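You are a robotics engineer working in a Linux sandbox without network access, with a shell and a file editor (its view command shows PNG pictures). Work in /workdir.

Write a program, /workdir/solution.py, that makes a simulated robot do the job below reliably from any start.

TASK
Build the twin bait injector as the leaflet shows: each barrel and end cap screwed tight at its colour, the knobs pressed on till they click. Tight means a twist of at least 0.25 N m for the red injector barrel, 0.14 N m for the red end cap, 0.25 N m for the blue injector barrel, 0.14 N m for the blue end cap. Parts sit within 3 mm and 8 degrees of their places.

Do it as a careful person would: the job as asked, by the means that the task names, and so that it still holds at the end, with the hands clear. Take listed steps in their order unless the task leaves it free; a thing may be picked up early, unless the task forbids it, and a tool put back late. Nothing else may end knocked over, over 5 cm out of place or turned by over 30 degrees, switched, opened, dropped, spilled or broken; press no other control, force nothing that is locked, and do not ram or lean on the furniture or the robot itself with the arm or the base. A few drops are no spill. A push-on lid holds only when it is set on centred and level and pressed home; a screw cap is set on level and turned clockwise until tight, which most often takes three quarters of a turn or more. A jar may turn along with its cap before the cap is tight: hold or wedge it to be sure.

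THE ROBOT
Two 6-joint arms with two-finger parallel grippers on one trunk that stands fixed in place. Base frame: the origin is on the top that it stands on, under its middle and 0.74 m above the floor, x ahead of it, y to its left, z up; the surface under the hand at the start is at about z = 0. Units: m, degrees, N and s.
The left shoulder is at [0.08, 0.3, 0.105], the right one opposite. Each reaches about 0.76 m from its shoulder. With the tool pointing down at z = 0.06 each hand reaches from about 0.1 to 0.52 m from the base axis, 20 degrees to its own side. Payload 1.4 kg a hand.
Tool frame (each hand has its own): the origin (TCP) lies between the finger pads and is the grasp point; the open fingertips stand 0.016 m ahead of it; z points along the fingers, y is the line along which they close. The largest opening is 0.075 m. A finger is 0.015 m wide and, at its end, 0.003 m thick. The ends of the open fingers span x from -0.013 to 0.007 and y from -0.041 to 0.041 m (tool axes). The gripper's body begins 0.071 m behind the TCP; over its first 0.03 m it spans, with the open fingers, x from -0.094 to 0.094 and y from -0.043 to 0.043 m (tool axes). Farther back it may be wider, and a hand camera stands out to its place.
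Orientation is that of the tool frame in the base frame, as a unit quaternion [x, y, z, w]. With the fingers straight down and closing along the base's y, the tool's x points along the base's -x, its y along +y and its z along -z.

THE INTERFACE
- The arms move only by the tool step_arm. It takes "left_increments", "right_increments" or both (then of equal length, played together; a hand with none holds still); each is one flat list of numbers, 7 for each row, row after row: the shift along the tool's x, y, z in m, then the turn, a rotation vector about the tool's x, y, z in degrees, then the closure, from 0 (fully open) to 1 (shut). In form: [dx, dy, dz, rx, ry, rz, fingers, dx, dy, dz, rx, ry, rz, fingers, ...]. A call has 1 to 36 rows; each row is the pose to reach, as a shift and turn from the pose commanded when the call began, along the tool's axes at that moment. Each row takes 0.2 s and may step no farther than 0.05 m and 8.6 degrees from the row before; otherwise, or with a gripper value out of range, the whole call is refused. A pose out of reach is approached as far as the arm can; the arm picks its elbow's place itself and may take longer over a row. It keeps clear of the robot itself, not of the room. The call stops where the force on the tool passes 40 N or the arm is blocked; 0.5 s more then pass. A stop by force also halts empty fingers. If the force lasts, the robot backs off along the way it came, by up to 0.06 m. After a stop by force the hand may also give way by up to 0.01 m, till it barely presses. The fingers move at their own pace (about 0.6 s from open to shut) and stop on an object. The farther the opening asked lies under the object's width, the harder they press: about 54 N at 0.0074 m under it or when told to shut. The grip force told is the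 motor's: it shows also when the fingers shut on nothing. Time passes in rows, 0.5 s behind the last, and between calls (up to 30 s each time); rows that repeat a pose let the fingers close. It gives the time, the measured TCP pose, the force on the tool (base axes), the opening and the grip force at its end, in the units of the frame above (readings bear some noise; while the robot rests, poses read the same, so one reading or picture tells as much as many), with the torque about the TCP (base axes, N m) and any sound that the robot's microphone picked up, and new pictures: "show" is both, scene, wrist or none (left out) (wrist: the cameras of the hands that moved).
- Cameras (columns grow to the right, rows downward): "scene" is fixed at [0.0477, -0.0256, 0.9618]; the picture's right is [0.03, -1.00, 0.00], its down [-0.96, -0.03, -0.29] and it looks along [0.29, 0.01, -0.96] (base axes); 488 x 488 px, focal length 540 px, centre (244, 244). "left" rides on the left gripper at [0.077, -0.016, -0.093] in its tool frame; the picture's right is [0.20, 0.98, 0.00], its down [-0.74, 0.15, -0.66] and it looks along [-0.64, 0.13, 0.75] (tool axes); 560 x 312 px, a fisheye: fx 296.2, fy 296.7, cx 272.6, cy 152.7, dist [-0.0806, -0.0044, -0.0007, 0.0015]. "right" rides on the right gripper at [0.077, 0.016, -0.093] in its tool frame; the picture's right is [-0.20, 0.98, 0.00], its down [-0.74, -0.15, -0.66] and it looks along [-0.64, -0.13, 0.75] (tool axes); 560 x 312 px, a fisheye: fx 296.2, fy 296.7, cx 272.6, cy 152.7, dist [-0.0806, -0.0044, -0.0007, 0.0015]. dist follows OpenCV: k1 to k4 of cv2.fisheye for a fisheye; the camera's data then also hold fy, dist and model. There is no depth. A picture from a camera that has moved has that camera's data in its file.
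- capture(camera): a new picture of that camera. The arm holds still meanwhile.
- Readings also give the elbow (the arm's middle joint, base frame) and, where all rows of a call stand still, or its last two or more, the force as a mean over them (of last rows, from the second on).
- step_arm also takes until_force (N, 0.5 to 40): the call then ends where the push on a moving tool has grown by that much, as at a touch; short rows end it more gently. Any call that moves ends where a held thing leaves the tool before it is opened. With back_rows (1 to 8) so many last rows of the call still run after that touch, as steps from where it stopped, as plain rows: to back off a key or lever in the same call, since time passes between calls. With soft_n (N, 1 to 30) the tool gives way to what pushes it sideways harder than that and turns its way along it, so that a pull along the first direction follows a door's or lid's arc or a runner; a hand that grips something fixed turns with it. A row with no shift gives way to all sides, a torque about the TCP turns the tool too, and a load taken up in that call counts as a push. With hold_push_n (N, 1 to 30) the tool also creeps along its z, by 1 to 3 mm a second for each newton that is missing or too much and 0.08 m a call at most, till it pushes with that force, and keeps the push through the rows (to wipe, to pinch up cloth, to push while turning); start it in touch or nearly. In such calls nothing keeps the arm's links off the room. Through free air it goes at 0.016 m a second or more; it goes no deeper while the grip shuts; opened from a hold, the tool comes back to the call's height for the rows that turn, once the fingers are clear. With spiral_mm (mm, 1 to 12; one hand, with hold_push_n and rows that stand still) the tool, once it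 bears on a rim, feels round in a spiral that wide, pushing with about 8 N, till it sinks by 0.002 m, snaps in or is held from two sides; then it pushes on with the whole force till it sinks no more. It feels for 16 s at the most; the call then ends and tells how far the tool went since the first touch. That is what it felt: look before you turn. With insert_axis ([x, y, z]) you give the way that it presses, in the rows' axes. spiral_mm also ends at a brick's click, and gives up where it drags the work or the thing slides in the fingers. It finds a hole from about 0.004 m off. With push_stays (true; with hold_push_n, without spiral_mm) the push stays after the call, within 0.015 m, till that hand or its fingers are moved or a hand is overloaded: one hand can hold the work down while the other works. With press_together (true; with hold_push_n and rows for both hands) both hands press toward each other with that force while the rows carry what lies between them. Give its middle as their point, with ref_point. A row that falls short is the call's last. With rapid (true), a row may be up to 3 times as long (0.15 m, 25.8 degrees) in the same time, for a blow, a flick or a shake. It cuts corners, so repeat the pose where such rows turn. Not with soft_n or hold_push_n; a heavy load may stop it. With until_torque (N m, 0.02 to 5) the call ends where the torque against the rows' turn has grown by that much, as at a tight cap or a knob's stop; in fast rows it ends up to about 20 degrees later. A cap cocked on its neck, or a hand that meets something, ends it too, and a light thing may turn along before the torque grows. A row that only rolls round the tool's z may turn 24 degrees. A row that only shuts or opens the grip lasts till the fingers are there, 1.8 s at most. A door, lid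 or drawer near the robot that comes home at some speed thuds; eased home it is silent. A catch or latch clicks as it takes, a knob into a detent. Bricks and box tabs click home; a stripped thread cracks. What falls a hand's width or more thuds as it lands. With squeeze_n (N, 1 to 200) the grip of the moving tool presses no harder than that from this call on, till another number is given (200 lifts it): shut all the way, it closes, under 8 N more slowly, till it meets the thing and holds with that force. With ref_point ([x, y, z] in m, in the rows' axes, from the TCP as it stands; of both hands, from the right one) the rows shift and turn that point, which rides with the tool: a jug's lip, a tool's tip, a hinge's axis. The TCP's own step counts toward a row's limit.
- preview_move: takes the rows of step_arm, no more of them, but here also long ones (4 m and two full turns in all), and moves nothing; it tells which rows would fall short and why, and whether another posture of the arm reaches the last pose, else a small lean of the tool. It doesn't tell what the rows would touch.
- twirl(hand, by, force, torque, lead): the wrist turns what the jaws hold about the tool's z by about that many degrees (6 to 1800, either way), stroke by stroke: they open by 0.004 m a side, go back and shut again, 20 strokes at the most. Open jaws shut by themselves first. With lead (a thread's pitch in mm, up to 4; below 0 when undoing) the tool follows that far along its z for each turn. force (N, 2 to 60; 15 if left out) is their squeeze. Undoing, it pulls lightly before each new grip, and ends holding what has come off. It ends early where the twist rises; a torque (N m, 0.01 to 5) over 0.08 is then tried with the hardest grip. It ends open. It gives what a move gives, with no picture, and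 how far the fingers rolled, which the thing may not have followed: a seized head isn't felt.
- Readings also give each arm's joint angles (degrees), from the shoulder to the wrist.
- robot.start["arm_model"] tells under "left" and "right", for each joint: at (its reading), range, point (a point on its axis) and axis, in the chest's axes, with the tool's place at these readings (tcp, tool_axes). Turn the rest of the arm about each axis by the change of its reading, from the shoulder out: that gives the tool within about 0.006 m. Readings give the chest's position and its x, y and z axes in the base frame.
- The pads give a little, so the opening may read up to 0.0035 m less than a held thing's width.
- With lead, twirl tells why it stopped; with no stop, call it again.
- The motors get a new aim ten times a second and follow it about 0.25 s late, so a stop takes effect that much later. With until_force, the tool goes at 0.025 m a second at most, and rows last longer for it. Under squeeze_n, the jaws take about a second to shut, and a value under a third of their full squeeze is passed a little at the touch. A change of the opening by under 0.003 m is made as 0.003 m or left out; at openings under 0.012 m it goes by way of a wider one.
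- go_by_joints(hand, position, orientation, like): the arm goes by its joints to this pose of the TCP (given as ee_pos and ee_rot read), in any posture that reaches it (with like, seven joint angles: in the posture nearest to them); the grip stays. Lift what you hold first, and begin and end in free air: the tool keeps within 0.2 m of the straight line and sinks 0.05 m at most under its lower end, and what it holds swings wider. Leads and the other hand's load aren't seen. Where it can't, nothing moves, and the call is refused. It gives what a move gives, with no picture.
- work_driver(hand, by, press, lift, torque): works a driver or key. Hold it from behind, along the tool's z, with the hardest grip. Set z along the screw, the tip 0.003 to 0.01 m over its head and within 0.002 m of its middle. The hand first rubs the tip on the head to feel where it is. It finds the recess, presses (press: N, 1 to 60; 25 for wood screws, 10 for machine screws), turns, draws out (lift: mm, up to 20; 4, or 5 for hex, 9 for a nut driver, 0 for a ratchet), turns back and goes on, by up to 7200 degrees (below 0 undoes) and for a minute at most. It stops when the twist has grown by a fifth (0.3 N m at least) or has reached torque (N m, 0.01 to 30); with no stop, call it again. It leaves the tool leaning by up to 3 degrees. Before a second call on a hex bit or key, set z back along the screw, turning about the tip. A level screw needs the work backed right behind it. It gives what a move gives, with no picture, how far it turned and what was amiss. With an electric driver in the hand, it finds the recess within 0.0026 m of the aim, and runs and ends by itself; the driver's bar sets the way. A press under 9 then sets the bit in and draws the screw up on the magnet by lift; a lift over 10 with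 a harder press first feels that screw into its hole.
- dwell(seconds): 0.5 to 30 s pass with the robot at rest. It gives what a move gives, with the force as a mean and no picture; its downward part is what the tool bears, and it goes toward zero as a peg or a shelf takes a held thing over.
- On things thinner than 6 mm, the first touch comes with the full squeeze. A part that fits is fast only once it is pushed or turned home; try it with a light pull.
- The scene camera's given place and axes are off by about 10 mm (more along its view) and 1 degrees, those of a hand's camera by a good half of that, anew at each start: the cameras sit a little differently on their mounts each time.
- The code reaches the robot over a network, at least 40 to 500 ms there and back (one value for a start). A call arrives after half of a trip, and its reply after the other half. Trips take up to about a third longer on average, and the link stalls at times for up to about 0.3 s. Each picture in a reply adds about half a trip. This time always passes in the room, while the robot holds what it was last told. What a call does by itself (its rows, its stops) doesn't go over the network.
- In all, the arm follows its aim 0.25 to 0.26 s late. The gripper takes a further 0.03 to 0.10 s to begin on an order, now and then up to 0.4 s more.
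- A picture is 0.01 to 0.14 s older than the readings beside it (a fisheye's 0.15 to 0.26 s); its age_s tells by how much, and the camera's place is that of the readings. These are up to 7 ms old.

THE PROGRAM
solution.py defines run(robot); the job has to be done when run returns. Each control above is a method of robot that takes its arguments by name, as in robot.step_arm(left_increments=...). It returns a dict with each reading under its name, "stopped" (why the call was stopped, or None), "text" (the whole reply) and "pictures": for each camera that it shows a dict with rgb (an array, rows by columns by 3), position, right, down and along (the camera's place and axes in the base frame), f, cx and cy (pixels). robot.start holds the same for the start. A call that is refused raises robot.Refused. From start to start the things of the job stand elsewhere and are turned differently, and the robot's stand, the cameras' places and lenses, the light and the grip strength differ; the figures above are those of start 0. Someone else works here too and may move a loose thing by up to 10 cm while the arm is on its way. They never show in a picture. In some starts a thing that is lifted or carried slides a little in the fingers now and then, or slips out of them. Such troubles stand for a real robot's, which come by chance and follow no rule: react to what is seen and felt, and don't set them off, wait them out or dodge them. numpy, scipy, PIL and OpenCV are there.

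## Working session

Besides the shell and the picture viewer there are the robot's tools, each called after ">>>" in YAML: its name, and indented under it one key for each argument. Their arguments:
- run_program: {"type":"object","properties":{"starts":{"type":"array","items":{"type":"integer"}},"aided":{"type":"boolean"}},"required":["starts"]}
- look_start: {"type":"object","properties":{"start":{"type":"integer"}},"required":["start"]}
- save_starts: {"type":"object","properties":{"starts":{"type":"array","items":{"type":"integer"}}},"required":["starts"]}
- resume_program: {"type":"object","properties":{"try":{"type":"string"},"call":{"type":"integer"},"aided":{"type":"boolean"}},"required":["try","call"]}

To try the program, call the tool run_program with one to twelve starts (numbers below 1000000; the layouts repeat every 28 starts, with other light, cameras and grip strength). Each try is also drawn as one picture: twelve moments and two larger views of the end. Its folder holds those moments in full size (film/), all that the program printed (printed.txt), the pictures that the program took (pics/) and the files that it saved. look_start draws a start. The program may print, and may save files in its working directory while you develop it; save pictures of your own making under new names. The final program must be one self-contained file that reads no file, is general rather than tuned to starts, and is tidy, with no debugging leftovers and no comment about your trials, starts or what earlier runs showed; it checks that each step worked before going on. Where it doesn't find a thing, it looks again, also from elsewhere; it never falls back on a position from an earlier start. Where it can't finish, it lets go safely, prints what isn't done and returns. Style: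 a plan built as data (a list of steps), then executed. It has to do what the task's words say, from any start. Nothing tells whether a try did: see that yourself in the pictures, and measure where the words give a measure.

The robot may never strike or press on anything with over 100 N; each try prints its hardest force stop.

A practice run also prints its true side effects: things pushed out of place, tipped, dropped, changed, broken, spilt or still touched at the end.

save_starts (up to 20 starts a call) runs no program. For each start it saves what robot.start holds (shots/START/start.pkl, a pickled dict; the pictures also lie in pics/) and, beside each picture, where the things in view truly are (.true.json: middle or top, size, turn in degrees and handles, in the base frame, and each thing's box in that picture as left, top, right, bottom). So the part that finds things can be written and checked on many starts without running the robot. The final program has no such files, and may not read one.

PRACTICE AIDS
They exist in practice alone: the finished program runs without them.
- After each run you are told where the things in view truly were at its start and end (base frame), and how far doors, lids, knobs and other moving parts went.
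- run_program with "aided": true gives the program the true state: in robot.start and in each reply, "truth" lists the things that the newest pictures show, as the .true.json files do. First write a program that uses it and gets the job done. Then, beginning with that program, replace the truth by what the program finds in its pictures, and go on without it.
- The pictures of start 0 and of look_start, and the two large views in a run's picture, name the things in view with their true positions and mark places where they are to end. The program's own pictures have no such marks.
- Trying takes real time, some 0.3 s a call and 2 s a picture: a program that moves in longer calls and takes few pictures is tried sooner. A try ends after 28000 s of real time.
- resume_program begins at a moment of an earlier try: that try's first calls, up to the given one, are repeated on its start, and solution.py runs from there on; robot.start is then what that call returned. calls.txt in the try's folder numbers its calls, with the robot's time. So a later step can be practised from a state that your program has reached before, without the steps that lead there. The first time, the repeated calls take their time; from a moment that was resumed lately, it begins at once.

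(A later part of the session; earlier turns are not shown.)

```bash
cd /workdir; cat src/d_calib.py src/e_find.py src/f_room.py
```

```text
# ---------------------------------------------------------------- calibration

FRICTION = np.array([0.3, 0.85, 0.8, 0.7, 0.62, 0.52])
LANDMARKS = {"block": BLOCK, "left board": board_shape(1), "right board": board_shape(-1)}


class Calibration:
    """One joint estimate of the arms' errors and of where the block and the boards stand.

    An arm's errors are its joints' offsets, their sag under weight and their play, its base's
    place and its camera's mount. Every picture that shows a landmark refines them.
    """
    ARM_MEAN = np.ravel([[0, 0.5, 0, 0, 0, 0], [0, 0.01, 0.1, 0.6, 1.1, 0], [-0.17, -0.06, -0.03, -0.05, -0.03, -0.07],
                         [0, 0, 0, 0, -0.7, 0], [0, 0, 0, 0, 0, 0]])
    ARM_SIGMA = np.ravel([[1.3, 1.3, 1.3, 2.5, 2.5, 2.5], [0.001, 0.03, 0.05, 0.3, 0.4, 0.3], [0.05] * 6,
                          [3, 3, 3, 0.4, 0.5, 0.1], [4, 4, 6, 0.4, 0.4, 0.4]])
    WOBBLE = np.array([0.3, 0.3, 0.3, 0.08, 0.08, 0.08])

    def __init__(self):
        sizes = {"left": 30, "right": 30, **{name: 3 for name in LANDMARKS}}
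        ends = np.cumsum(list(sizes.values()))
        self.index = {name: np.arange(end - size, end) for (name, size), end in zip(sizes.items(), ends)}
        self.state, self.covariance = np.zeros(ends[-1]), np.eye(ends[-1])
        for name in SIDES:
            self.reset(name, self.ARM_MEAN, self.ARM_SIGMA)
        self.known = set()

    def reset(self, name, mean, sigma):
        index = self.index[name]
        self.state[index] = mean
        self.covariance[index], self.covariance[:, index] = 0, 0
        self.covariance[index, index] = np.square(sigma)

    def loosen(self, name, sigma):
        self.covariance[self.index[name], self.index[name]] += np.square(sigma)

    def set_landmark(self, name, x, y, yaw, sigma):
        self.reset(name, (x, y, yaw), sigma)
        self.known.add(name)

    def pose_of(self, name):
        """A landmark's x, y and yaw."""
        return self.state[self.index[name]]

    def landmark(self, name, state=None):
        x, y, yaw = (self.state if state is None else state)[..., self.index[name]].T
        return shift(x, y) @ rz(yaw)

    def joint_error(self, name, q, strain, state):
        errors = state[..., self.index[name]]
        return (errors[..., :6] + errors[..., 6:12] * weight_torques(SIDES[name], q)
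                + errors[..., 12:18] * np.clip(strain / FRICTION, -1, 1))

    def base(self, name, state):
        shoulder = shift(60, 300 * SIDES[name])
        return shoulder @ twist(state[..., self.index[name][18:24]]) @ inv(shoulder)

    def tool(self, name, q, strain=0.0, state=None):
        """Where the tool truly is at these joint readings."""
        state = self.state if state is None else state
        return self.base(name, state) @ forward(SIDES[name], q + self.joint_error(name, q, strain, state))

    def joints(self, name, tool):
        """The joint readings at which the tool truly has this pose."""
        q = inverse(SIDES[name], inv(self.base(name, self.state)) @ tool)
        return q - self.joint_error(name, q, 0.0, self.state)

    def mount(self, name, state=None):
        return MOUNTS[name] @ twist((self.state if state is None else state)[..., self.index[name][24:]])

    def place(self, shot, state, wobble=np.zeros(6)):
        """The tool's and the camera's pose for a shot; the wobble is what the errors leave unexplained."""
        tool = self.tool(shot.name, shot.q, shot.strain, state) @ twist(wobble)
        return tool, tool @ self.mount(shot.name, state)

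    def nearby(self, state):
        """The state itself, then the state with each entry nudged."""
        return state + 1e-3 * np.vstack([np.zeros(len(state)), np.eye(len(state))])

    def fit_fingers(self, shot):
        """Learns the camera's mount from the outline of the dark fingers before a bright background."""
        lines = [(FINGER_OUTLINE * [1, side, 1] + [0, side * shot.opening / 2, 0])[::side] for side in (1, -1)]
        samples = [(p, unit(b - a)) for line in lines for a, b in zip(line, line[1:]) for p in along(a, b, 2.5)]
        points, tangents = (np.array(column) for column in zip(*samples))
        state, prior = self.state.copy(), np.linalg.inv(self.covariance)
        for reach in (30, 20, 10, 5, 3, 2):
            views = inv(self.mount(shot.name, self.nearby(state)))
            uv = shot.project(apply(views, points))
            normal = unit(shot.project(apply(views[0], points + 0.1 * tangents)) - uv[0])[:, ::-1] * [1, -1]
            steps = np.arange(-reach - 1, reach + 1.1, 0.5)
            profile = sample(shot.rgb, uv[0][:, None] + steps[:, None] * normal[:, None], cv2.INTER_CUBIC).mean(2)
            contrast = profile[:, 2:] - profile[:, :-2]
            if reach > 3:
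                contrast *= 600 / (np.maximum(profile[:, :-2], 0) + 10) ** 1.5
            offset, strength = best_peaks(contrast, steps[1:-1], 2 * reach)
            found = (strength > 8) & shot.in_frame(uv[0])
            rows = np.sum((uv[1:] - uv[0]) * normal, 2).T / 1e-3
            step, information = robust_step([(rows[found], offset[found])], prior, state - self.state, reach)
            state += step
        support = np.sum(np.abs(offset[found]) < 1) / shot.in_frame(uv[0]).sum()
        if support > 0.6:
            self.state, self.covariance = state, np.linalg.inv(information)
        return support

    def update(self, shots, things):
        """Fits the landmarks in the shots and settles the shots' poses.

        Things are (shape, pose) that may hide landmarks. Gives, for each landmark that is well in
        sight of a shot, the share of its edges that was found.
        """
        pairs, shares = [], {}
        for shot in shots:
            shot.settle(*self.place(shot, self.state))
            others = [(shape, inv(shot.camera) @ pose) for shape, pose in things + fingers_at(shot.tool, shot.opening)]
            for name in sorted(self.known):
                view = inv(shot.camera) @ self.landmark(name)
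                if norm(view[:3, 3]) < 450 and len(shot.visible_edges(LANDMARKS[name], view, others)[0]) > 35:
                    pairs.append((shot, name, others))
        while pairs:
            unknowns, information, found = self.fit_landmarks(shots, pairs)
            shares.update({pair[:2]: share for pair, share in zip(pairs, found)})
            if min(found) > 0.55:
                count = len(self.state)
                self.state, self.covariance = unknowns[:count], np.linalg.inv(information)[:count, :count]
                for shot, wobble in zip(shots, unknowns[count:].reshape(-1, 6)):
                    shot.settle(*self.place(shot, self.state, wobble))
                break
            pairs = [pair for pair, share in zip(pairs, found) if share > min(min(found) + 0.1, 0.55)]
        return shares

    def fit_landmarks(self, shots, pairs):
        count = len(self.state)
        mean = np.concatenate([self.state, np.zeros(6 * len(shots))])
        covariance = np.diag(np.concatenate([np.zeros(count), np.tile(self.WOBBLE ** 2, len(shots))]))
        covariance[:count, :count] = self.covariance
        unknowns, prior = mean.copy(), np.linalg.inv(covariance)

        def measure(shot, name, others, reach):
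            columns = np.concatenate([np.arange(count), count + 6 * shots.index(shot) + np.arange(6)])
            states = self.nearby(unknowns[columns])
            views = inv(self.place(shot, states, states[:, count:])[1]) @ self.landmark(name, states)
            change = np.zeros((6, len(unknowns)))
            change[:, columns] = untwist(inv(views[0]) @ views[1:]).T / 1e-3
            rows, offsets, sought = shot.edges(LANDMARKS[name], views[0], reach, others)
            return rows @ change, offsets, sought

        rows = np.vstack([measure(*pair, 6)[0] for pair in pairs])
        doubt = np.sqrt(np.percentile(np.sum(rows @ covariance * rows, 1), 90)) if len(rows) else 10
        for reach in [r for r in (30, 24, 18, 12, 8) if r < 4 * doubt] + [5, 3, 2, 1.5]:
            found = [measure(*pair, reach) for pair in pairs]
            step, information = robust_step([group[:2] for group in found], prior, unknowns - mean, reach)
            unknowns += step
        return unknowns, information, [np.sum(np.abs(offsets) < 0.7) / max(sought, 30) for _, offsets, sought in found]


# ---------------------------------------------------------------- finding things

CORNER, EXTENT, CELL = np.array([-40, -740]), np.array([780, 1480]), 4
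GRID = CORNER + (np.moveaxis(np.indices(EXTENT // CELL), 0, -1) + 0.5) * CELL


def floor_views(shots, colour, z):
    """For each shot, how well it sees each place at height z, and how much that looks like a colour."""
    points = np.dstack([GRID, np.full(GRID.shape[:2], z)])
    for shot in shots:
        if z not in shot.floors:
            sight = unit(shot.camera[:3, 3] - points)
            shot.floors[z] = shot.pixels(points).astype(np.float32), np.maximum(sight[..., 2], 0).astype(np.float32) ** 3
        uv, steepness = shot.floors[z]
        yield steepness * sample(shot.mask, uv), sample(shot.layer(colour), uv)


def floor_map(shots, colour, z):
    total, weights = 0.0, 1e-2
    for weight, likeness in floor_views(shots, colour, z):
        total, weights = total + weight * likeness, weights + weight
    return total / weights


def best_placement(shots, patches, allowed=True, yaws=range(0, 360, 6)):
    """Where a flat pattern of (colour, height, weight, outline, hole) fits best: score, x, y and yaw."""
    maps = {(colour, z): floor_map(shots, colour, z) for colour, z, *_ in patches}
    half = int(max(norm(outline[:, :2]).max() for _, _, _, outline, _ in patches) / CELL) + 2
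    best = (-np.inf,)
    for yaw in yaws:
        score = 0.0
        for colour, z, weight, *outlines in patches:
            kernel = np.zeros((2 * half + 1,) * 2, np.float32)
            for outline, value in zip(outlines, (1, 0)):
                if outline is not None:
                    corners = (apply(rz(yaw), outline)[:, 1::-1] / CELL + half) * 16
                    cv2.fillConvexPoly(kernel, corners.round().astype(np.int32), value, shift=4)
            score = score + weight * cv2.filter2D(maps[colour, z], -1, kernel / kernel.sum())
        score = np.where(allowed, score, -np.inf)
        cell = np.unravel_index(score.argmax(), score.shape)
        best = max(best, (score[cell], *GRID[cell], yaw))
    return best


def seek_block(shots, allowed):
    base = rectangle(-80, 80, -50, 50, 0)
    return best_placement(shots, [
        ("grey", 33, 0.25, rectangle(-56, 56, -22, 22, 0), None),
        ("table", 10, -0.5, base, None),
        ("red patch", 10, 0.25, rectangle(-56, -30, -45, -32, 0), None),
        ("blue patch", 10, 0.25, rectangle(30, 56, -45, -32, 0), None),
        ("table", 10, 0.25, rectangle(-100, 100, -70, 70, 0), base * 1.1)], allowed)


def seek_board(shots, allowed, side):
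    top = rectangle(-75, 75, -117, 117, 0)
    return best_placement(shots, [
        ("wood", 10, 1.0, top, None),
        ("wood", 10, -1.0, rectangle(-95, 95, -137, 137, 0), top),
        ("orange", 22, 0.3, circle(22, 0, -38 * side, -35), None)], allowed & (GRID[..., 1] * side > 0))


def seek_leaflet(shots):
    patches = [("table", 10, 1.0, rectangle(-30, -5, -210, 210, 0), None)]
    for z in (10, 33, 90):
        depth = z * CARD[2, 0] / CARD[2, 2]
        face = rectangle(depth, depth + 12, -210, 210, 0)
        patches += [("table", z, -0.6, face, None), ("paper", z, 0.3, face, None),
                    ("table", z, 0.2, rectangle(depth, depth + 12, -235, 235, 0), face)]
    _, x, y, yaw = best_placement(shots, patches, (GRID[..., 0] > 330) & (np.abs(GRID[..., 1]) < 350), range(-45, 46, 3))
    return fit_pose(LEAFLET, shift(x, y) @ rz(yaw), shots, [], (10, 10, 1, 0.2, 0.2, 3), (16, 10, 6, 4))[0]


def seek_clutter(shots, things):
    """A height map of whatever else covers the table, and of the walls that may stand at its edges."""
    views = list(floor_views(shots, "table", 10))
    seen = np.max([weight > 0.05 for weight, _ in views], 0)
    bare = np.max([(weight > 0.05) * likeness for weight, likeness in views], 0) > 0.6
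    known = Obstacles(things, np.zeros(EXTENT, np.float32)).height(GRID, 11) > 0
    disc = cv2.getStructuringElement(cv2.MORPH_ELLIPSE, (15, 15))
    covered = cv2.morphologyEx((seen & ~bare & ~known).astype(np.uint8), cv2.MORPH_OPEN, disc)
    depth = cv2.distanceTransform(covered, cv2.DIST_L2, 5) * CELL
    heights = np.minimum(covered * 15 + 2.5 * depth, 105).astype(np.float32)
    rows, columns = (np.flatnonzero(bare.sum(axis) > 25) for axis in (1, 0))
    heights[rows[-1]:] = heights[:, :columns[0] + 1] = heights[:, columns[-1]:] = 900
    return np.kron(heights, np.ones((CELL, CELL), np.float32))


def fit_pose(shape, pose, shots, others, sigma, reaches, axes=np.eye(3), slack=0.5):
    """Fits a shape's edges to the shots; gives its pose and the share of its edges that was found.

    Sigma is the doubt about the given pose, along and about the axes; slack is that of the cameras' places.
    """
    pivot = frame(axes, apply(pose, shape.centre))
    doubts = np.concatenate([sigma, np.full(3 * len(shots), slack)])
    unknowns, prior = np.zeros(len(doubts)), np.diag(1 / doubts ** 2)
    seen_from = [(inv(shot.camera), others + fingers_at(shot.tool, shot.opening)) for shot in shots]
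    seen_from = [(view, [(other, view @ place) for other, place in near]) for view, near in seen_from]
    groups, sought = [], 0
    for reach in reaches:
        poses = pivot @ twist(unknowns[:6] + 1e-3 * np.vstack([np.zeros(6), np.eye(6)])) @ inv(pivot) @ pose
        change = untwist(inv(poses[0]) @ poses[1:]).T / 1e-3
        groups, sought = [], 0
        for k, (shot, (view, near)) in enumerate(zip(shots, seen_from)):
            own = slice(6 + 3 * k, 9 + 3 * k)
            found, offsets, count = shot.edges(shape, view @ shift(*unknowns[own]) @ poses[0], reach, near)
            rows = np.zeros((len(found), len(unknowns)))
            rows[:, :6], rows[:, own] = found @ change, found[:, :3] @ poses[0, :3, :3].T
            groups.append((rows, offsets))
            sought += count
        unknowns += robust_step(groups, prior, unknowns, reach)[0]
    share = sum(np.sum(np.abs(offsets) < 0.7) for _, offsets in groups) / max(sought, 12)
    return pivot @ twist(unknowns[:6]) @ inv(pivot) @ pose, share


def refit_pose(shape, pose, shots, others, sigma, axes=np.eye(3)):
    """Fits a shape that should be about where it was; only if that fails does it look farther."""
    near = fit_pose(shape, pose, shots, others, sigma, (3, 3, 2, 1.5), axes, 0.15)
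    if near[1] > 0.65:
        return near
    wider = [fit_pose(shape, pose, shots, others, np.multiply(sigma, 3), reaches, axes, 0.15)
             for reaches in ((7, 5, 3, 2, 1.5), (18, 12, 8, 5, 3, 2, 1.5))]
    return max([near] + wider, key=lambda fit: fit[1])


# ---------------------------------------------------------------- keeping clear


class Obstacles:
    """A height map of the table top, widened by each of several margins."""
    MARGINS = (0, 1, 2, 4, 7, 11, 16)

    def __init__(self, things, clutter, widened=True):
        heights = clutter.copy()
        for shape, pose in things:
            for solid in shape.solids:
                self.draw(heights, apply(pose, solid) - [*CORNER, 0])
        self.maps = [heights]
        for step in np.diff(self.MARGINS) if widened else ():
            disc = norm(np.moveaxis(np.indices((2 * step + 1,) * 2), 0, -1) - step) < step + 0.3
            self.maps.append(cv2.dilate(self.maps[-1], disc.astype(np.uint8)))

    def draw(self, heights, corners):
        low = np.clip(corners[:, :2].min(0).astype(int), 0, EXTENT - 1)
        high = np.clip(corners[:, :2].max(0).astype(int) + 2, 1, EXTENT)
        patch = heights[low[0]:high[0], low[1]:high[1]]
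        cells = np.argwhere(np.ones(patch.shape)) + low
        outline = ConvexHull(corners[:, :2]).equations
        inside = (cells @ outline[:, :2].T + outline[:, 2]).max(1) < 0.3
        roofs = np.unique(ConvexHull(corners).equations.round(4), axis=0)
        roofs = roofs[roofs[:, 2] > 0.02]
        top = (-(cells @ roofs[:, :2].T + roofs[:, 3] - 0.4) / roofs[:, 2]).min(1)
        np.maximum(patch, (np.minimum(top, corners[:, 2].max()) * inside).reshape(patch.shape), out=patch)

    def cells(self, points):
        x, y = (np.clip(points[..., axis] - CORNER[axis] + 0.5, 0, EXTENT[axis] - 1).astype(np.int32)
                for axis in (0, 1))
        return x * EXTENT[1] + y

    def height(self, points, margin=0):
        return self.maps[self.MARGINS.index(margin)].ravel()[self.cells(points)]

    def distances(self, height):
        """For each place of the grid, the distance to the nearest thing that is at least so high."""
        free = (self.height(GRID) < height).astype(np.uint8)
        return np.minimum(cv2.distanceTransform(free, cv2.DIST_L2, 5), 1000) * CELL

    def clearance(self, clouds, headroom):
        """The sideways room of each cloud of points, when lowered by the headroom; -1 where it has none."""
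        cells, z = self.cells(clouds).ravel(), (clouds[..., 2] - headroom).ravel()
        room, close = np.full(len(clouds), float(self.MARGINS[-1])), np.arange(len(cells))
        for heights, less in zip(self.maps[::-1], self.MARGINS[-2::-1] + (-1,)):
            close = close[z[close] < heights.ravel()[cells[close]]]
            room[close // clouds.shape[1]] = less
        return room


def hand_cloud(side, opening):
    jaw = FINGER_SKIN + [0, opening / 2, 0]
    return np.vstack([jaw, jaw * [1, -1, 1], BODY_SKIN[side]])


def link_cloud(side, q):
    frames = chain(side, q)
    return np.concatenate([apply(frames[link], points) for link, points in LINK_SKINS.items()], -2)
```

```bash
cd /workdir; cat src/g_arm.py src/h_parts.py
```

```text
# ---------------------------------------------------------------- moving an arm

OPEN = 75.0
STIFFNESS = np.radians([80, 80, 80, 10, 10, 10])
LAG = np.array([0.42, 1.0, 0.92, 0.72, 0.6, 0.54])
RUN_IN = np.array([0.7, 1.3, -0.7, 0.7, -0.7, 0.7])
SWINGING = np.array([True, False, False, False, True, True])
SHOULDER = np.eye(6)[1]
FINGERTIPS = np.array([0, 0, 15.0])
HIGH_POSTURES = np.array([[0, 85, 60], [-20, 100, 60], [15, 60, 70], [-25, 90, 30], [10, 70, 30]], float)


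class Arm:
    """One arm, commanded by its joint angles.

    The joints are soft and have friction, so the aim that the motors hold is tracked apart from
    the reading q, and runs ahead of the wanted path by the lag that the friction causes.
    """

    def __init__(self, robot, name, calibration):
        self.robot, self.name, self.side, self.calibration = robot, name, SIDES[name], calibration
        self.read(robot.start)
        self.aim, self.opening = self.q.copy(), OPEN
        self.trim = np.array([0.13, 0, -0.3, 0, -0.05, 0.04])
        self.held = self.grip = self.held_width = self.gains = self.mate = None
        self.tracked = False

    def read(self, reply):
        """Takes the joint angles from a reply, sharpened by the finer readings of tool and elbow."""
        told = {key: np.array(reply[f"{self.name}_{key}"]) for key in ("joint angles", "ee_pos", "ee_rot", "elbow")}
        q = (told["joint angles"][[0, 1, 3, 4, 5, 6]] - [0, 0, 0, 0, 90, 0]) * [-self.side, 1, 1, 1, self.side, self.side]
        tool = frame(Rotation.from_quat(told["ee_rot"]).as_matrix(), told["ee_pos"] * 1000)
        frames = chain(self.side, q + 0.01 * np.vstack([np.zeros(6), np.eye(6)]))
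        misfit = np.hstack([untwist(inv(tool) @ frames[-1]) / [0.12, 0.12, 0.12, 0.06, 0.06, 0.06],
                            (frames[2][:, :3, 3] - told["elbow"] * 1000) / 0.15])
        slope = (misfit[1:] - misfit[0]) / 0.01
        self.q = q - np.linalg.solve(slope @ slope.T + np.eye(6) / 0.05 ** 2, slope @ misfit[0])
        self.width = reply[f"{self.name}_gripper_width"] * 1000
        self.force, self.reply = reply[f"{self.name}_grasp_force"], reply

    @property
    def tool(self):
        return self.calibration.tool(self.name, self.q, self.aim - self.q)

    def joints(self, tool):
        return self.calibration.joints(self.name, tool)

    def play(self, aims, **options):
        """Sends joint aims, a fifth of a second apart; steps that are too long are split."""
        rows, last = [], self.aim
        for aim in aims:
            step = untwist(inv(forward(self.side, last)) @ forward(self.side, aim))
            count = int(max(norm(step[:3]) / 44, norm(step[3:]) / 8, np.abs(aim - last).max() / 12)) + 1
            rows += [last + (aim - last) * (k + 1) / count for k in range(count)]
            last = aim
        for first in range(0, len(rows), 36):
            batch = np.array(rows[first:first + 36])
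            steps = untwist(inv(forward(self.side, self.aim)) @ forward(self.side, batch)) / [1000, 1000, 1000, 1, 1, 1]
            increments = np.column_stack([steps, np.full(len(batch), 1 - self.opening / OPEN)])
            self.read(self.robot.step_arm(**{f"{self.name}_increments": increments.ravel().tolist()}, **options))
            self.aim = batch[-1]
            reason = self.reply["stopped"] or ("out of reach" in self.reply["text"] and f"the {self.name} arm fell short")
            if reason:
                self.lose_track(self.reply)
                raise (Slip if "left the tool" in reason else Resistance if "torque grew" in reason else Failure)(reason)

    def check_free(self):
        """In free air the joints come to rest near their aims."""
        if np.max(np.abs(self.aim - self.q) - LAG) > 2.0:
            log("   (strain)", self.name, self.aim - self.q)
        if np.max(np.abs(self.aim - self.q) - LAG) > 3.5:
            raise Failure(f"the {self.name} hand is held up by something")

    def lose_track(self, reply):
        """After a stop the motors of both arms aim at about where they are."""
        for arm in (self, self.mate):
            arm.read(reply)
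            arm.aim, arm.tracked = arm.q.copy(), False

    def retrack(self):
        """Makes the motors' aim known again, if it is not, by a short move in free air."""
        if not self.tracked:
            tool = forward(self.side, self.aim)
            self.read(self.robot.go_by_joints(hand=self.name, position=(tool[:3, 3] / 1000).tolist(),
                                              orientation=Rotation.from_matrix(tool[:3, :3]).as_quat().tolist()))
            self.tracked = True

    def jaws(self, opening, squeeze=None):
        self.opening = float(np.clip(opening, 0, OPEN))
        for _ in range(4):
            with suppress(Slip):
                return self.play([self.aim] * 2, **({"squeeze_n": squeeze} if squeeze else {}))
            log("   (jaws slip)", self.width)

    def still_holds(self):
        self.jaws(self.opening)
        return self.width > max(self.held_width - 4, self.opening + 0.4)

    def loading(self, q, force, torque=(0, 0, 0), point=(0, 0, 8)):
        """The extra aim that makes the arm exert a torque, and a force at a point of the tool's frame."""
        q = q + self.calibration.joint_error(self.name, q, 0.0, self.calibration.state)
        point = apply(forward(self.side, q), point)
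        return joint_torques(self.side, q, point, np.asarray(force, float), np.asarray(torque, float)) / STIFFNESS

    def lead(self, path):
        """The aims that drag the joints along a path against their friction."""
        aims, reached, sense = [], self.q.copy(), np.zeros(6)
        for q, ahead in zip(path, list(path[1:]) + [path[-1]]):
            moving = np.abs(ahead - reached) > 0.12
            sense = np.where(moving, np.sign(ahead - reached), sense)
            reached = np.where(moving, ahead, reached)
            aims.append(q + sense * LAG)
        return np.array(aims)

    def follow(self, path, rest=4, force=(0, 0, 0), **options):
        """Moves through joint readings while it exerts a force, and comes to rest."""
        if not len(path) or joint_room(np.array(path)).min() <= min(joint_room(self.q) - 1, 0):
            raise NoWay(f"out of the {self.name} arm's reach")
        aims = list(self.lead(path) + self.loading(np.array(path), force))
        self.play(aims + aims[-1:] * rest, **options)

    def line(self, tool, step=8.0):
        """Joint readings along the straight line to a tool pose, slower toward its end."""
        start = self.tool
        spin = untwist(inv(start) @ tool)[3:]
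        count = int(max(norm(tool[:3, 3] - start[:3, 3]) / step, norm(spin) * 1.6 / step)) + 2
        share = np.sin(np.linspace(0, 1.35, count + 1)[1:, None]) / np.sin(1.35)
        poses = start @ twist(share * [0, 0, 0, *spin])
        poses[:, :3, 3] += share * (tool[:3, 3] - start[:3, 3])
        return self.joints(poses)

    def glide(self, tool, step=8.0, rest=4, push=0.0):
        self.follow(self.line(tool, step), rest, -push * UP)

    def arc(self, point):
        """How a point of the tool's frame moves for one degree of the shoulder alone."""
        shoulder = chain(self.side, self.q)[1]
        return np.radians(np.cross(shoulder[:3, 1], apply(self.tool, point) - shoulder[:3, 3]))

    def settle(self, tool, within, tries, above=0.0, point=FINGERTIPS):
        """Comes to rest so far above a pose that the shoulder alone can lower a point to its place in it.

        The joints stick and slip, but end alike if each takes the same short run. That run is
        repeated, by the joints that are off, until the point is within the given distance.
        """
        goal, running = self.joints(tool) + SHOULDER * above / self.arc(point)[2], np.ones(6, bool)
        if not joint_room(np.array([goal, goal - RUN_IN])).min() > 0:
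            raise NoWay(f"out of the {self.name} arm's reach")
        for _ in range(tries):
            lag = np.sign(RUN_IN) * LAG
            back, end = goal - RUN_IN - lag, goal + lag + self.trim
            rows = [np.where(SHOULDER, back, self.q), back, back, back, *np.linspace(end - RUN_IN, end, 4), *[end] * 4]
            self.play(np.where(running, rows, self.aim))
            self.check_free()
            self.trim = np.clip(self.trim + 0.4 * running * (goal - self.joints(self.tool)), -0.5, 0.5)
            error, arc = apply(self.tool, point) - apply(tool, point), self.arc(point)
            outward, across, _ = apply(rz(-self.q[0]), error - arc * error[2] / arc[2])
            log("  settle", np.array([outward, across, error[2] - above]), self.trim)
            running = np.where(SWINGING, abs(across) > within, abs(outward) > within or abs(error[2] - above) > 1.3)
            if not running.any():
                return

    def dip(self, depth, point=FINGERTIPS):
        """Lowers a point by the shoulder alone, with the other joints braced for a light touch."""
        braced = np.where(SWINGING, self.aim, self.q + self.loading(self.q, -2.5 * UP))
        aims = [np.where(SHOULDER, self.q + LAG - share * depth / self.arc(point)[2], braced) for share in (0.3, 0.65, 1)]
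        self.play(aims + aims[-1:] * 4)

    def hoist(self, height):
        """Lifts the fingertips a little by the shoulder alone."""
        self.play([np.where(SHOULDER, self.q - LAG + height / self.arc(FINGERTIPS)[2], self.aim)] * 4)

    def raised(self, tool, rise):
        """The pose so much higher, leaning outward as far as the arm needs to reach it."""
        outward = rz(heading(tool[:3, 3] - [60, 300 * self.side, 0]))
        pivot = shift(*tool[:3, 3]) @ outward
        poses = shift(z=rise) @ pivot @ ry(-np.arange(0, 60, 2.0)) @ inv(pivot) @ tool
        room = joint_room(self.joints(poses))
        return poses[np.argmax(np.minimum(room, 2.5))]

    def rise(self, height, step=10.0, rest=0):
        """Goes straight up to a height of the tool, leaning outward where it has to."""
        tool = self.tool
        rises = np.linspace(0, height - tool[2, 3], int(max(height - tool[2, 3], 0) / step) + 3)[1:]
        if rises[-1] > 1:
            path = self.joints(np.array([self.raised(tool, rise) for rise in rises]))
            self.follow(path[np.cumprod(joint_room(path) > 0) > 0], rest)

    def cloud(self):
        """Points on the hand and on what it holds, in the tool's frame."""
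        if self.held:
            return np.vstack([hand_cloud(self.side, self.width), apply(self.grip, self.held.kind.skin)])
        return hand_cloud(self.side, self.opening)

    def hand(self):
        """The shapes of the hand, for what they hide from the other camera."""
        return [(BODIES[self.side], self.tool)] + fingers_at(self.tool, self.width)

    def keep_out(self):
        """The space around and above this arm that the other arm stays out of."""
        frames = chain(self.side, self.q)
        return [(shape, shift(z=500) @ frames[link]) for link, shape in KEEP_OUT.items()]

    def room(self, q, cloud, obstacles, headroom):
        """The sideways room of hand and arm at each of these joint readings."""
        hand = obstacles.clearance(apply(self.calibration.tool(self.name, q), cloud), headroom)
        return np.minimum(hand, obstacles.clearance(link_cloud(self.side, q), 10))

    def route(self, goal, obstacles):
        """Joint readings that lead to the goal through free air, by way of raised postures if need be."""
        def high(q, posture, share):
            return q + share * (np.array([q[0], *posture, q[4] / 2, q[5]]) - q)

        cloud, ends = self.cloud(), np.array([self.q, goal])
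        if joint_room(goal) <= 0:
            raise NoWay(f"out of the {self.name} arm's reach")
        routes = [[]] + [[high(ends.mean(0), posture, share)] for posture in HIGH_POSTURES for share in (0.3, 0.6, 1)]
        routes += [[high(ends[0], posture, first), high(ends[1], posture, second)] for posture in HIGH_POSTURES
                   for first in (0.3, 0.6, 1) for second in (0.3, 0.6, 1)]
        paths = sorted((self.paced([ends[0], *vias, ends[1]]) for vias in routes), key=len)
        for headroom, margin in ((22, 16), (12, 11), (6, 7), (3, 4)):
            for path in paths:
                dense = np.concatenate([np.linspace(a, b, 3)[1:] for a, b in zip([self.q, *path], path)])
                places = forward(self.side, dense)[:, :3, 3]
                out = np.minimum(*(norm(places - places[k]) + 2 * norm(dense - dense[k]) for k in (0, -1)))
                care = ramp(out, 10, 70)
                room = self.room(dense, cloud, obstacles, (headroom * care)[:, None])
                if np.all(room >= margin * care - 0.5) and joint_room(dense).min() > min(joint_room(ends).min() - 1, 2):
                    return path
        raise NoWay(f"no free way for the {self.name} arm")

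    def paced(self, vias):
        """Rows through the via points that start and end gently."""
        fine = np.concatenate([np.linspace(a, b, 21)[1:] for a, b in zip(vias, vias[1:])])
        fine = np.vstack([vias[0], fine])
        poses = forward(self.side, fine)
        steps = untwist(inv(poses[:-1]) @ poses[1:])
        effort = np.max([norm(steps[:, :3]) / 40, norm(steps[:, 3:]) / 7.4, np.abs(np.diff(fine, axis=0)).max(1) / 10], 0)
        effort = np.concatenate([[0], np.cumsum(effort + 1e-6)])
        pace = np.ones(int(effort[-1] + 2.5))
        pace[0], pace[-2:] = 0.5, (0.6, 0.25)
        marks = np.cumsum(pace) / pace.sum() * effort[-1]
        return np.column_stack([np.interp(marks, effort, column) for column in fine.T])

    def travel(self, goal, obstacles, rest=4):
        self.retrack()
        path = self.route(goal, obstacles)
        self.follow(np.clip(path, LOWER + 0.01, UPPER - 0.01), rest)
        self.check_free()

    def picture(self):
        picture = self.robot.capture(camera=self.name)["pictures"][self.name]
        return Shot(picture, self.name, self.aim, self.width, np.ones(3) if self.gains is None else self.gains)


# ---------------------------------------------------------------- the parts


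class Kind:
    """What parts of one sort share: their shape, their tilt when lying, and how far their colour can be trusted."""

    def __init__(self, name, shape, lying=None, round=True, symmetric=False, matt=1.0):
        self.name, self.shape, self.round, self.symmetric, self.matt = name, shape, round, symmetric, matt
        self.rests = np.array([0, 180] + ([lying] if lying else []))
        self.skin = skin(shape.solids, 4.0)
        self.height = shape.corners[:, 2].max()
        core = thinned((shape.points - 0.9 * shape.outward)[norm(shape.one - shape.two) > 0], shape.radius / (3 if round else 7))
        self.core = core[shape.distance(core) > -2]
        self.rim = thinned(shape.corners, 5.0)

    def flipped(self, pose):
        return pose @ shift(z=self.height) @ rx(180)

    def tidy(self, pose):
        """The same pose with a round part's y axis level, and a symmetric part's top up."""
        if self.symmetric and pose[2, 2] < 0:
            pose = self.flipped(pose)
        if self.round:
            pose = shift(*pose[:3, 3]) @ rz(heading(pose[:3, 2])) @ ry(angle_between(pose[:3, 2], UP))
        return pose

    def levelled(self, pose):
        """The pose made exactly upright or upside down, if it nearly is."""
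        if abs(pose[2, 2]) < 0.997:
            return pose
        return about(apply(pose, self.shape.centre), turning(pose[:3, 2], np.sign(pose[2, 2]) * UP)) @ pose

    def motion(self, before, after):
        """The least motion that takes the part from one pose to another that it looks the same in."""
        spin = turning(before[:3, 2], after[:3, 2]) if self.round else after @ inv(before)
        middles = [apply(pose, self.shape.centre) for pose in (before, after)]
        return frame(spin[:3, :3], middles[1]) @ shift(*-middles[0])


KINDS = {
    "insert": Kind("insert", INSERT, 68), "ring": Kind("ring", RING, symmetric=True), "rod": Kind("rod", ROD, 94, matt=0.4),
    "knob": Kind("knob", KNOB, 90), "brace": Kind("brace", BRACE, round=False, symmetric=True),
    "link": Kind("link", LINK, round=False, symmetric=True),
    **{f"{colour} barrel": Kind("barrel", barrel_shape(colour), 94) for colour in ("red", "blue")},
    **{f"{colour} cap": Kind("cap", cap_shape(colour)) for colour in ("red", "blue")}}


def shots_of(point, shots, most):
    """The shots that show a point best."""
    showing = [shot for shot in shots if sample(shot.mask, shot.pixels(point)[None])[0] > 0.5]
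    return sorted(showing, key=lambda shot: norm(shot.camera[:3, 3] - point))[:most]


def coverage(kind, poses, shots):
    """How much of the part, at each of the poses, falls on its colour; what is hidden counts half."""
    points, total = apply(poses, kind.core).astype(np.float32), 0.0
    for shot in shots:
        uv = shot.pixels(points)
        total = total + np.mean(sample(shot.mask, uv) * (sample(shot.layer(kind.shape.colour), uv) - 0.5), -1)
    return 0.5 + total / len(shots)


def spill(kind, pose, shots):
    """How much of the rim just outside the part has its colour too."""
    coloured = area = 0.0
    for shot in shots:
        inside = shot.silhouette([(kind.shape, pose)])
        rim = (cv2.dilate(inside, np.ones((9, 9))) - cv2.dilate(inside, np.ones((3, 3)))) * shot.mask
        coloured, area = coloured + np.sum(rim * shot.layer(kind.shape.colour)), area + rim.sum()
    return coloured / (area + 1)


def hole_votes(kind, pose, shots, end, around):
    """Votes for a small hole in the top (end 1) or the bottom (end -1), and none in the other end."""
    for height, facing in ((0, -1), (kind.height, 1)):
        for shot in shots:
            if facing * pose[:3, 2] @ unit(shot.camera[:3, 3] - pose[:3, 3]) > 0.35:
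                middle, face = (np.median(sample(shot.rgb, shot.pixels(apply(pose, circle(r, height)))), 0) for r in (1.2, around))
                yield end * facing * (2 * ramp(norm(middle - face) / norm(face), 0.15, 0.45) - 1)


def collar_votes(kind, pose, shots):
    """Votes for a barrel's collar being nearer to its bottom than to its top."""
    for shot in shots:
        across = unit(np.cross(UP, apply(inv(pose), shot.camera[:3, 3])))
        for side in (17.9, -17.9):
            uv = shot.pixels(apply(pose, side * across + np.array([[31, 33, 35], [54, 52, 50]])[..., None] * UP))
            lower, upper = sample(shot.layer(kind.shape.colour), uv).mean(1)
            yield (lower - upper) * sample(shot.mask, uv).min()


def right_way_up(kind, pose, shots):
    """The evidence, from -1 to 1, that the part's ends are not the other way round."""
    if kind.name == "barrel":
        return np.clip(sum(collar_votes(kind, pose, shots)), -1, 1)
    holes = {"knob": (-1, 5.6), "cap": (1, 12)}
    return np.clip(sum(hole_votes(kind, pose, shots, *holes[kind.name])), -1, 1) if kind.name in holes else 0.0


def gap_below(kind, poses, ground):
    points = apply(poses, kind.rim)
    return np.min(points[..., 2] - ground.height(points), -1)


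def guess_poses(kind, place, shots, ground):
    """Resting poses near a place in which the part covers its colour best, the likeliest first."""
    random, centre, size = np.random.default_rng(0), kind.shape.centre, kind.shape.radius
    if kind.round:
        turns = [ry(0), ry(180)] * 2 + [rz(yaw + tilt) @ ry(tilt) for yaw in range(0, 360, 60) for tilt in (50, 80, 100)]
    else:
        turns = [rz(yaw) @ rx(roll) for roll in (0, 0, 90) for yaw in range(0, 180, 20)]
    poses = shift(*place) @ np.array(turns)
    poses[:, 2, 3] -= gap_below(kind, poses @ shift(*-centre), ground)
    for scale in np.geomspace(1, 0.08, 14):
        steps = random.normal(size=(len(poses), 9, 6)) * scale * [*[3 + size / 5] * 3, *[12 if kind.round else 4] * 2, 12]
        steps[:, 0], steps[:, 1:5, 3:], steps[:2, :, 3:] = 0, 0, 0
        tries = poses[:, None] @ twist(steps)
        tries[:, 3:7, 2, 3] -= gap_below(kind, tries[:, 3:7] @ shift(*-centre), ground)
        scores = coverage(kind, tries @ shift(*-centre), shots)
        scores -= 0.01 * np.maximum(np.abs(gap_below(kind, tries @ shift(*-centre), ground)) - 1.5, 0)
        poses, best = tries[np.arange(len(tries)), scores.argmax(1)], scores.max(1)
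    return [(best[k], poses[k] @ shift(*-centre)) for k in np.argsort(-best)]


def identify(kind, place, shots, others, ground, known=()):
    """The poses that a part near a place may have, each with its merit, the best first."""
    guesses, starts, axis = guess_poses(kind, place, shots, ground), [], 2 if kind.round else 0
    for score, pose in sorted(guesses, key=lambda guess: abs(guess[1][2, 2]) < 0.9999):
        if score > guesses[0][0] - 0.06 and all(abs(pose[:3, axis] @ other[:3, axis]) < 0.92 for other in starts):
            starts.append(pose)
    fits = [fit_pose(kind.shape, pose, shots, others, (3, 3, 3, 15, 15, 15), (5, 4, 3, 2, 1.5)) for pose in [*known, *starts]]
    if not kind.symmetric:
        fits += [fit_pose(kind.shape, kind.flipped(pose), shots, others, (3, 3, 3, 12, 12, 12), (4, 3, 2, 1.5))
                 for pose, _ in sorted(fits, key=lambda fit: -fit[1])[:5]]
    merits = [share * (1.05 - 0.55 * kind.matt) + kind.matt * (coverage(kind, pose, shots) - 0.5 - spill(kind, pose, shots) / 4)
              - 0.01 * max(abs(gap_below(kind, pose, ground)) - 2, 0) + 0.08 * right_way_up(kind, pose, shots)
              - 0.05 * ramp(np.abs(angle_between(pose[:3, 2], UP) - kind.rests).min(), 4, 12) for pose, share in fits]
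    return [(merits[k], kind.tidy(fits[k][0])) for k in np.argsort(merits)[::-1]]


def seek_part(kind, shots, others, ground, allowed):
    """The best fit of a part at the places that have most of its colour."""
    blur = kind.shape.radius / 2.5 / CELL
    tint = allowed * np.max([cv2.GaussianBlur(floor_map(shots, kind.shape.colour, z), (0, 0), blur) for z in (10, 22, 33)], 0)
    best, least = (0.0, None), max(0.4 * tint.max(), 0.08)
    for _ in range(4):
        if tint.max() < least or best[0] > 0.6:
            break
        place = np.append(GRID[np.unravel_index(tint.argmax(), tint.shape)], 18)
        tint[norm(GRID - place[:2]) < kind.shape.radius + 8] = 0
        showing = shots_of(place, shots, 4)
        if showing:
            best = max(best, identify(kind, place, showing, others, ground)[0], key=lambda fit: fit[0])
    return best


class Part:
    """One part of the injector: where it lies, its seat in the block's frame, and the parts that it goes onto."""

    def __init__(self, name, kind, side, seat, home=None, guides=()):
        self.name, self.kind, self.side, self.seat, self.home = name, KINDS[kind], side, seat, home
        self.guides = guides
        self.pose = self.fitted = None
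        self.handled = False

    @property
    def centre(self):
        return apply(self.pose, self.kind.shape.centre)


def parts_list():
    parts = []
    for colour, side in (("red", "left"), ("blue", "right")):
        x, inner = -BOSS_X * SIDES[side], 38 * SIDES[side]
        parts += [Part(f"{colour} barrel", f"{colour} barrel", side, shift(x, 0, 37.6)),
                  Part(f"{colour} cap", f"{colour} cap", side, shift(x, 0, 113.4), guides=[f"rod at {colour}"]),
                  Part(f"ring at {colour}", "ring", side, shift(x, 0, BODY_TOP), shift(-inner, -35, 21)),
                  Part(f"rod at {colour}", "rod", side, shift(x, 0, 57.2), shift(inner, 88, BOARD_TOP), [f"{colour} barrel"])]
    parts += [Part("brace", "brace", "left", shift(z=79.8), shift(0, -92, 20), ["red barrel", "blue barrel"]),
              Part("link", "link", "right", shift(z=149.2), shift(0, -92, 20), ["rod at red", "rod at blue"])]
    for colour, side in (("red", "left"), ("blue", "right")):
        x = -BOSS_X * SIDES[side]
        parts += [Part(f"insert at {colour}", "insert", side, shift(x, 0, 37.8)),
                  Part(f"knob at {colour}", "knob", side, shift(x, 0, 157.2), guides=[f"rod at {colour}"])]
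    return {part.name: part for part in parts}
```

```bash
cd /workdir; cat src/i_bench.py
```

```text
# ---------------------------------------------------------------- what is known of the bench

PARK = np.array([20, 0, 85, 60, 0, 0.0])
SURVEY = np.array([[33, 5, 88, 70, -35, 110], [30, -25, 110, 85, -35, 110], [15, -10, 100, 70, -35, 110],
                   [-8, 5, 88, 85, -20, 45], [-22, 5, 88, 85, -20, 45], [-30, -10, 100, 85, 0, 0],
                   [-30, 5, 88, 85, 35, -110], [-10, 5, 88, 85, 35, -110], [5, -18, 105, 85, 35, -110],
                   [10, -10, 100, 85, 0, 0]], float)
HIGH_SURVEY = np.array([[0, 5, 90, 80, 40, -80], [-8, 5, 88, 85, 45, -90], [-15, -25, 115, 85, 40, -110], [-45, -30, 115, 80, 30, -110],
                        [-25, -25, 98, 70, 0, 0], [-10, -15, 110, 55, -40, 90], [10, -30, 115, 80, -30, 110],
                        [10, -15, 110, 75, -40, 100], [20, 0, 95, 75, -50, 60]], float)
LEANS = [(0, 0)] + [(lean, way) for lean in (20, 40, 60) for way in range(0, 360, 30)]
VIEW_TURNS = np.array([rz(way) @ ry(lean) @ rz(roll) @ DOWN for lean, way in LEANS for roll in range(0, 360, 20)])


def mirrored(q, side):
    return q * [side, 1, 1, 1, side, side]


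def clear_of_fingers(points):
    """Whether points in a hand camera's frame are in its picture, above or beside the open fingers."""
    across, down = np.degrees(np.moveaxis(np.arcsin(unit(points)[..., :2]), -1, 0))
    return (points[..., 2] > 0) & (np.abs(across) < 45) & (-25 < down) & (down < np.where(np.abs(across) > 24, 16, -8))


class Bench:
    """The arms, and what their cameras have shown of the things on the table."""

    def __init__(self, robot):
        self.calibration = Calibration()
        self.arms = {name: Arm(robot, name, self.calibration) for name in SIDES}
        self.arms["left"].mate, self.arms["right"].mate = self.arms["right"], self.arms["left"]
        self.parts = parts_list()
        self.fixed, self.clutter = [(MAST, np.eye(4))], np.zeros(EXTENT, np.float32)
        self.overview, self.sweeps, self.surveyed = [], 0, False

    @property
    def block(self):
        return self.calibration.landmark("block")

    def loose(self, *but):
        return [(part.kind.shape, part.pose) for part in self.parts.values() if part.pose is not None and part not in but]

    def things(self, *but):
        landmarks = [(LANDMARKS[name], self.calibration.landmark(name)) for name in sorted(self.calibration.known)
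                     if name not in but]
        return self.fixed + landmarks + self.loose(*but)

    def obstacles(self, *but, beside=None):
        things = self.things(*but, *(arm.held for arm in self.arms.values()))
        return Obstacles(things + (beside.keep_out() if beside else []), self.clutter)

    def ground(self):
        """What loose parts can rest on."""
        slabs = [(SLAB, self.calibration.landmark(f"{name} board")) for name in SIDES]
        fitted = [(part.kind.shape, part.pose) for part in self.parts.values() if part.fitted is not None]
        return Obstacles(slabs + [(BLOCK, self.block)] + fitted, 0 * self.clutter, widened=False)

    def wake(self):
        """Raises the hands and learns how each camera sits, from the fingers seen against the wall."""
        for arm in self.arms.values():
            arm.follow(arm.paced([arm.q, arm.q - [0, 10, 0, 0, 0, 0], np.array([arm.q[0], *PARK[1:]])]), rest=0)
            arm.aim, arm.tracked = mirrored(PARK, arm.side), False
            arm.retrack()
            for swing in (0, -12, 5, -25):
                arm.follow(arm.paced([arm.q, mirrored(PARK + [swing, 0, 0, 0, 0, 0], arm.side)]))
                if self.calibration.fit_fingers(arm.picture()) > 0.6:
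                    break

    def sweep(self, arm):
        """Pictures of one side of the table; later sweeps keep higher, and differ from one another."""
        shots, building = [], any(part.handled for part in self.parts.values())
        postures = HIGH_SURVEY if building or self.sweeps % 4 > 1 else SURVEY
        swing = (0, 4, -4)[self.sweeps // 2 % 3]
        self.sweeps += 1
        for q in mirrored(postures + [swing, 0, 0, 0, 0, 0], arm.side):
            arm.follow(arm.paced([arm.q, q]))
            shots.append(arm.picture())
        arm.follow(arm.paced([arm.q, mirrored(PARK, arm.side)]), rest=0)
        if arm.gains is None:
            casts = [cast for cast in map(table_cast, (shot.rgb for shot in shots)) if cast is not None]
            arm.gains = np.median(casts, 0) if casts else np.ones(3)
            for shot in shots:
                shot.rgb *= arm.gains
        for shot in shots:
            shot.settle(*self.calibration.place(shot, self.calibration.state))
        return shots

    def find_landmarks(self, names, shots):
        """Finds these landmarks anew; a place whose edges do not fit is passed over for the next best."""
        calibration, others = self.calibration, self.fixed + self.loose()
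        for shot in shots:
            shot.ignore()
        allowed = {name: Obstacles(self.fixed, 0 * self.clutter).height(GRID, 16) == 0 for name in names}
        state, covariance = calibration.state.copy(), calibration.covariance.copy()
        for _ in range(4):
            calibration.state, calibration.covariance = state.copy(), covariance.copy()
            for name in names:
                found = (seek_block(shots, allowed[name]) if name == "block"
                         else seek_board(shots, allowed[name], SIDES[name.split()[0]]))
                calibration.set_landmark(name, *found[1:], (12, 12, 5))
            shares = calibration.update(shots, others)
            doubtful = [name for name in names if sum(shares.get((shot, name), 0) > 0.6 for shot in shots) < 2]
            if not doubtful:
                return
            for name in doubtful:
                allowed[name] &= norm(GRID - calibration.landmark(name)[:2, 3]) > 30
        calibration.state, calibration.covariance = state, covariance
        calibration.known -= set(names)
        raise Failure(f"the {doubtful[0]} was not found")

    def survey(self):
        """Looks over the whole table for the first time."""
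        shots = self.overview = [shot for arm in self.arms.values() for shot in self.sweep(arm)]
        self.find_landmarks(["left board", "right board"], shots)
        self.fixed = [(MAST, np.eye(4)), (LEAFLET, seek_leaflet(shots))]
        self.find_landmarks(["block"], shots)
        for part in self.parts.values():
            part.pose = None if part.home is None else self.calibration.landmark(f"{part.side} board") @ part.home
        self.take_stock(shots)
        for kind in ("insert", "knob"):
            left, right = (self.parts[f"{kind} at {colour}"] for colour in ("red", "blue"))
            if (0 if left.pose is None else left.pose[1, 3]) < (0 if right.pose is None else right.pose[1, 3]):
                left.pose, right.pose = right.pose, left.pose
        self.surveyed = True

    def resurvey(self):
        """Looks over the table again and finds anew whatever is not where it was."""
        for arm in self.arms.values():
            self.park(arm)
        shots = self.overview = [shot for arm in self.arms.values() for shot in self.sweep(arm)]
        shares = self.calibration.update(shots, self.loose())
        for name in LANDMARKS:
            if name not in self.calibration.known or sum(shares.get((shot, name), 0) > 0.55 for shot in shots) < 2:
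                before = self.calibration.landmark(name)
                self.find_landmarks([name], shots)
                for part in self.parts.values():
                    if part.pose is not None and LANDMARKS[name].distance(apply(inv(before), [*part.centre[:2], 10])) < 0:
                        part.pose = self.calibration.landmark(name) @ inv(before) @ part.pose
        self.take_stock(shots)

    def take_stock(self, shots):
        """Finds the parts that are not yet fitted, and then what else is in the way."""
        missing = [part for part in self.parts.values() if part.fitted is None and not self.confirm(part, shots)]
        for part in missing:
            part.pose = None
        for part in missing:
            self.seek(part, shots)
        for shot in shots:
            shot.ignore()
        self.clutter = seek_clutter(shots, self.things())

    def lookalikes(self, part):
        """What else has the part's colour, and the leaflet, which has them all."""
        family = {"black": "dark", "grey": "pale"}
        things = self.things(part) + [(mark, self.block) for mark in BLOCK_MARKS]
        things += [(shape, self.calibration.landmark(f"{name} board")) for name, shape in SOCKETS.items()]
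        wanted = family.get(part.kind.shape.colour, part.kind.shape.colour)
        return self.fixed + [(shape, pose) for shape, pose in things if family.get(shape.colour, shape.colour) == wanted]

    def confirm(self, part, shots, sigma=(2, 2, 1, 1, 1, 2), reaches=(3, 3, 2, 1.5)):
        """Whether the shots show the part about where it is thought to be; its pose is refined if so."""
        if part.pose is None:
            return False
        for shot in shots:
            shot.ignore()
        shots = shots_of(part.centre, shots, 5) if len(shots) > 1 else shots
        pose, share = fit_pose(part.kind.shape, part.pose, shots, self.things(part), sigma, reaches)
        part.score = share
        if share > 0.4:
            part.pose = pose
        return share > 0.4

    def seek(self, part, shots, wrong=()):
        """Searches the shots for a part; its pose is None if it is not found."""
        walls = Obstacles([], self.clutter, widened=False)
        for shot in shots:
            shot.ignore(self.lookalikes(part))
            shot.mask = shot.mask * (walls.height(shot.footprints()) < 200)
        allowed = (GRID[..., 0] > 90) & (walls.distances(200) > 40)
        for place in wrong:
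            allowed &= norm(GRID - place[:2]) > 10
        score, pose = seek_part(part.kind, shots, self.things(part), self.ground(), allowed)
        part.score = score
        part.pose = pose if score > 0.25 else None
        return part.pose is not None

    def look(self, arm):
        shot = arm.picture()
        if arm.held:
            arm.held.pose = arm.tool @ arm.grip
        shot.shares = self.calibration.update([shot], self.loose() + arm.mate.hand())
        log("  look", {name: round(float(share), 2) for (_, name), share in shot.shares.items()}, self.calibration.state[self.calibration.index["block"]])
        for part in self.parts.values():
            if part.fitted is not None:
                part.pose = self.block @ part.fitted
        if arm.held:
            arm.held.pose = shot.tool @ arm.grip
        shot.ignore()
        return shot

    def arms_for(self, point):
        """The arms that may work at a point, the nearer one first."""
        return sorted((arm for arm in self.arms.values() if point[1] * arm.side > -170), key=lambda arm: -point[1] * arm.side)

    def park(self, arm):
        """Takes an arm to its resting place; with a wide berth of the other arm, if there is room for one."""
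        goal = mirrored(PARK, arm.side)
        if np.abs(arm.aim - goal).max() > 3:
            try:
                arm.travel(goal, self.obstacles(beside=arm.mate), rest=0)
            except NoWay:
                arm.travel(goal, Obstacles(self.things(arm.held) + arm.mate.hand(), self.clutter), rest=0)

    def use(self, arm):
        """Gets the other arm out of this one's way."""
        self.park(arm.mate)
        return arm

    def inspect(self, part):
        """Looks at a part from several sides until its pose is beyond doubt; gives the shots."""
        kind, shots, place = part.kind, [], part.centre
        arm = self.use(self.arms_for(place)[0])
        for slant in (50, 50, 20, 55, 40):
            shots.append(self.view(arm, place, 120 + kind.shape.radius, shots, [part], slant))
            shots[-1].ignore(self.lookalikes(part))
            if len(shots) > 1:
                fits = identify(kind, place, shots[-4:], self.things(part), self.ground(), [part.pose])
                merit, pose = fits[0]
                rival = max([other for other, odd in fits if angle_between(odd[:3, 2], pose[:3, 2]) > 25], default=0)
                log("inspect", part.name, len(shots), merit, rival, pose[:3, 3], angle_between(pose[:3, 2], UP), heading(pose[:3, 2]))
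                if merit > 0.62 - 0.03 * len(shots) and merit - rival > 0.21 - 0.035 * len(shots):
                    part.pose = kind.levelled(pose)
                    return shots
                if merit < 0.25:
                    break
                place = apply(pose, kind.shape.centre)
        part.pose = None
        return shots

    def locate(self, part):
        """Makes sure of where a part lies, and searches for it if it is not where it was."""
        shots, wrong = [], []
        for _ in range(5):
            if part.pose is None and not (shots and self.seek(part, shots, wrong)):
                self.resurvey()
                if not self.seek(part, self.overview, wrong[1:]):
                    continue
            wrong.append(part.centre)
            shots = self.inspect(part)
            if part.pose is not None:
                under = np.kron(norm(GRID - part.centre[:2]) < part.kind.shape.radius + 12, np.ones((CELL, CELL), bool))
                self.clutter[under & (self.clutter < 200)] = 0
                return
        raise Failure(f"the {part.name} was not found")

    def view(self, arm, point, distance, earlier=(), but=(), slant=40, heights=(0,)):
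        """Takes a picture of a point from about this distance, and from another side than earlier shots.

        What is at the given heights over the point is kept in the picture too, as far as can be.
        """
        mount, obstacles = self.calibration.mount(arm.name), self.obstacles(beside=arm.mate)
        turns, aside, farther = (grid.ravel() for grid in np.meshgrid(np.arange(len(VIEW_TURNS)), (0, -25, 25), (1, 1.2, 1.5, 1.9)))
        rays = apply(twist(np.outer(aside, [0, 0, 0, *mount[:3, 1]])), unit([0, 0, 60] - mount[:3, 3]))
        tools = VIEW_TURNS[turns]
        sights = -np.einsum("nij,nj->ni", tools[:, :3, :3], rays)
        eyes = point + sights * distance * farther[:, None]
        tools[:, :3, 3] = eyes - apply(tools, mount[:3, 3])
        q = arm.joints(tools)
        merit = (-distance * farther / 30 - np.abs(q - arm.q).max(1) / 60 - np.abs(aside) / 30
                 - np.abs(angle_between(sights, UP) - slant) / 12)
        merit += 5 * clear_of_fingers(apply(inv(tools @ mount), point + np.outer(heights, UP))).mean(1)
        if earlier:
            merit += np.min([np.minimum(angle_between(sights, shot.camera[:3, 3] - point), 65) for shot in earlier], 0) / 10
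        if arm.mate.held:
            merit -= 6 * np.abs(sights @ arm.mate.tool[:3, 1]) ** 2
        order = np.flatnonzero(joint_room(q) > 4)
        order = order[np.argsort(-merit[order])]
        spots = point + 6 * np.vstack([np.eye(3), -np.eye(3)[:2]])
        screens = [(shape, inv(pose)) for shape, pose in self.things(*but) + arm.mate.hand()]

        def hidden(k):
            return max(shape.hides(apply(back, spots), apply(back, eyes[k]), start=0.06).sum() for shape, back in screens)

        for most in (1, 3):
            roomy = (k for batch in np.array_split(order, len(order) // 40 + 1)
                     for k in batch[arm.room(q[batch], arm.cloud(), obstacles, 12) >= 11])
            for k in islice((k for k in roomy if hidden(k) <= most), 6):
                with suppress(NoWay):
                    arm.travel(q[k], obstacles)
                    return self.look(arm)
        raise NoWay("no free view was found")
```

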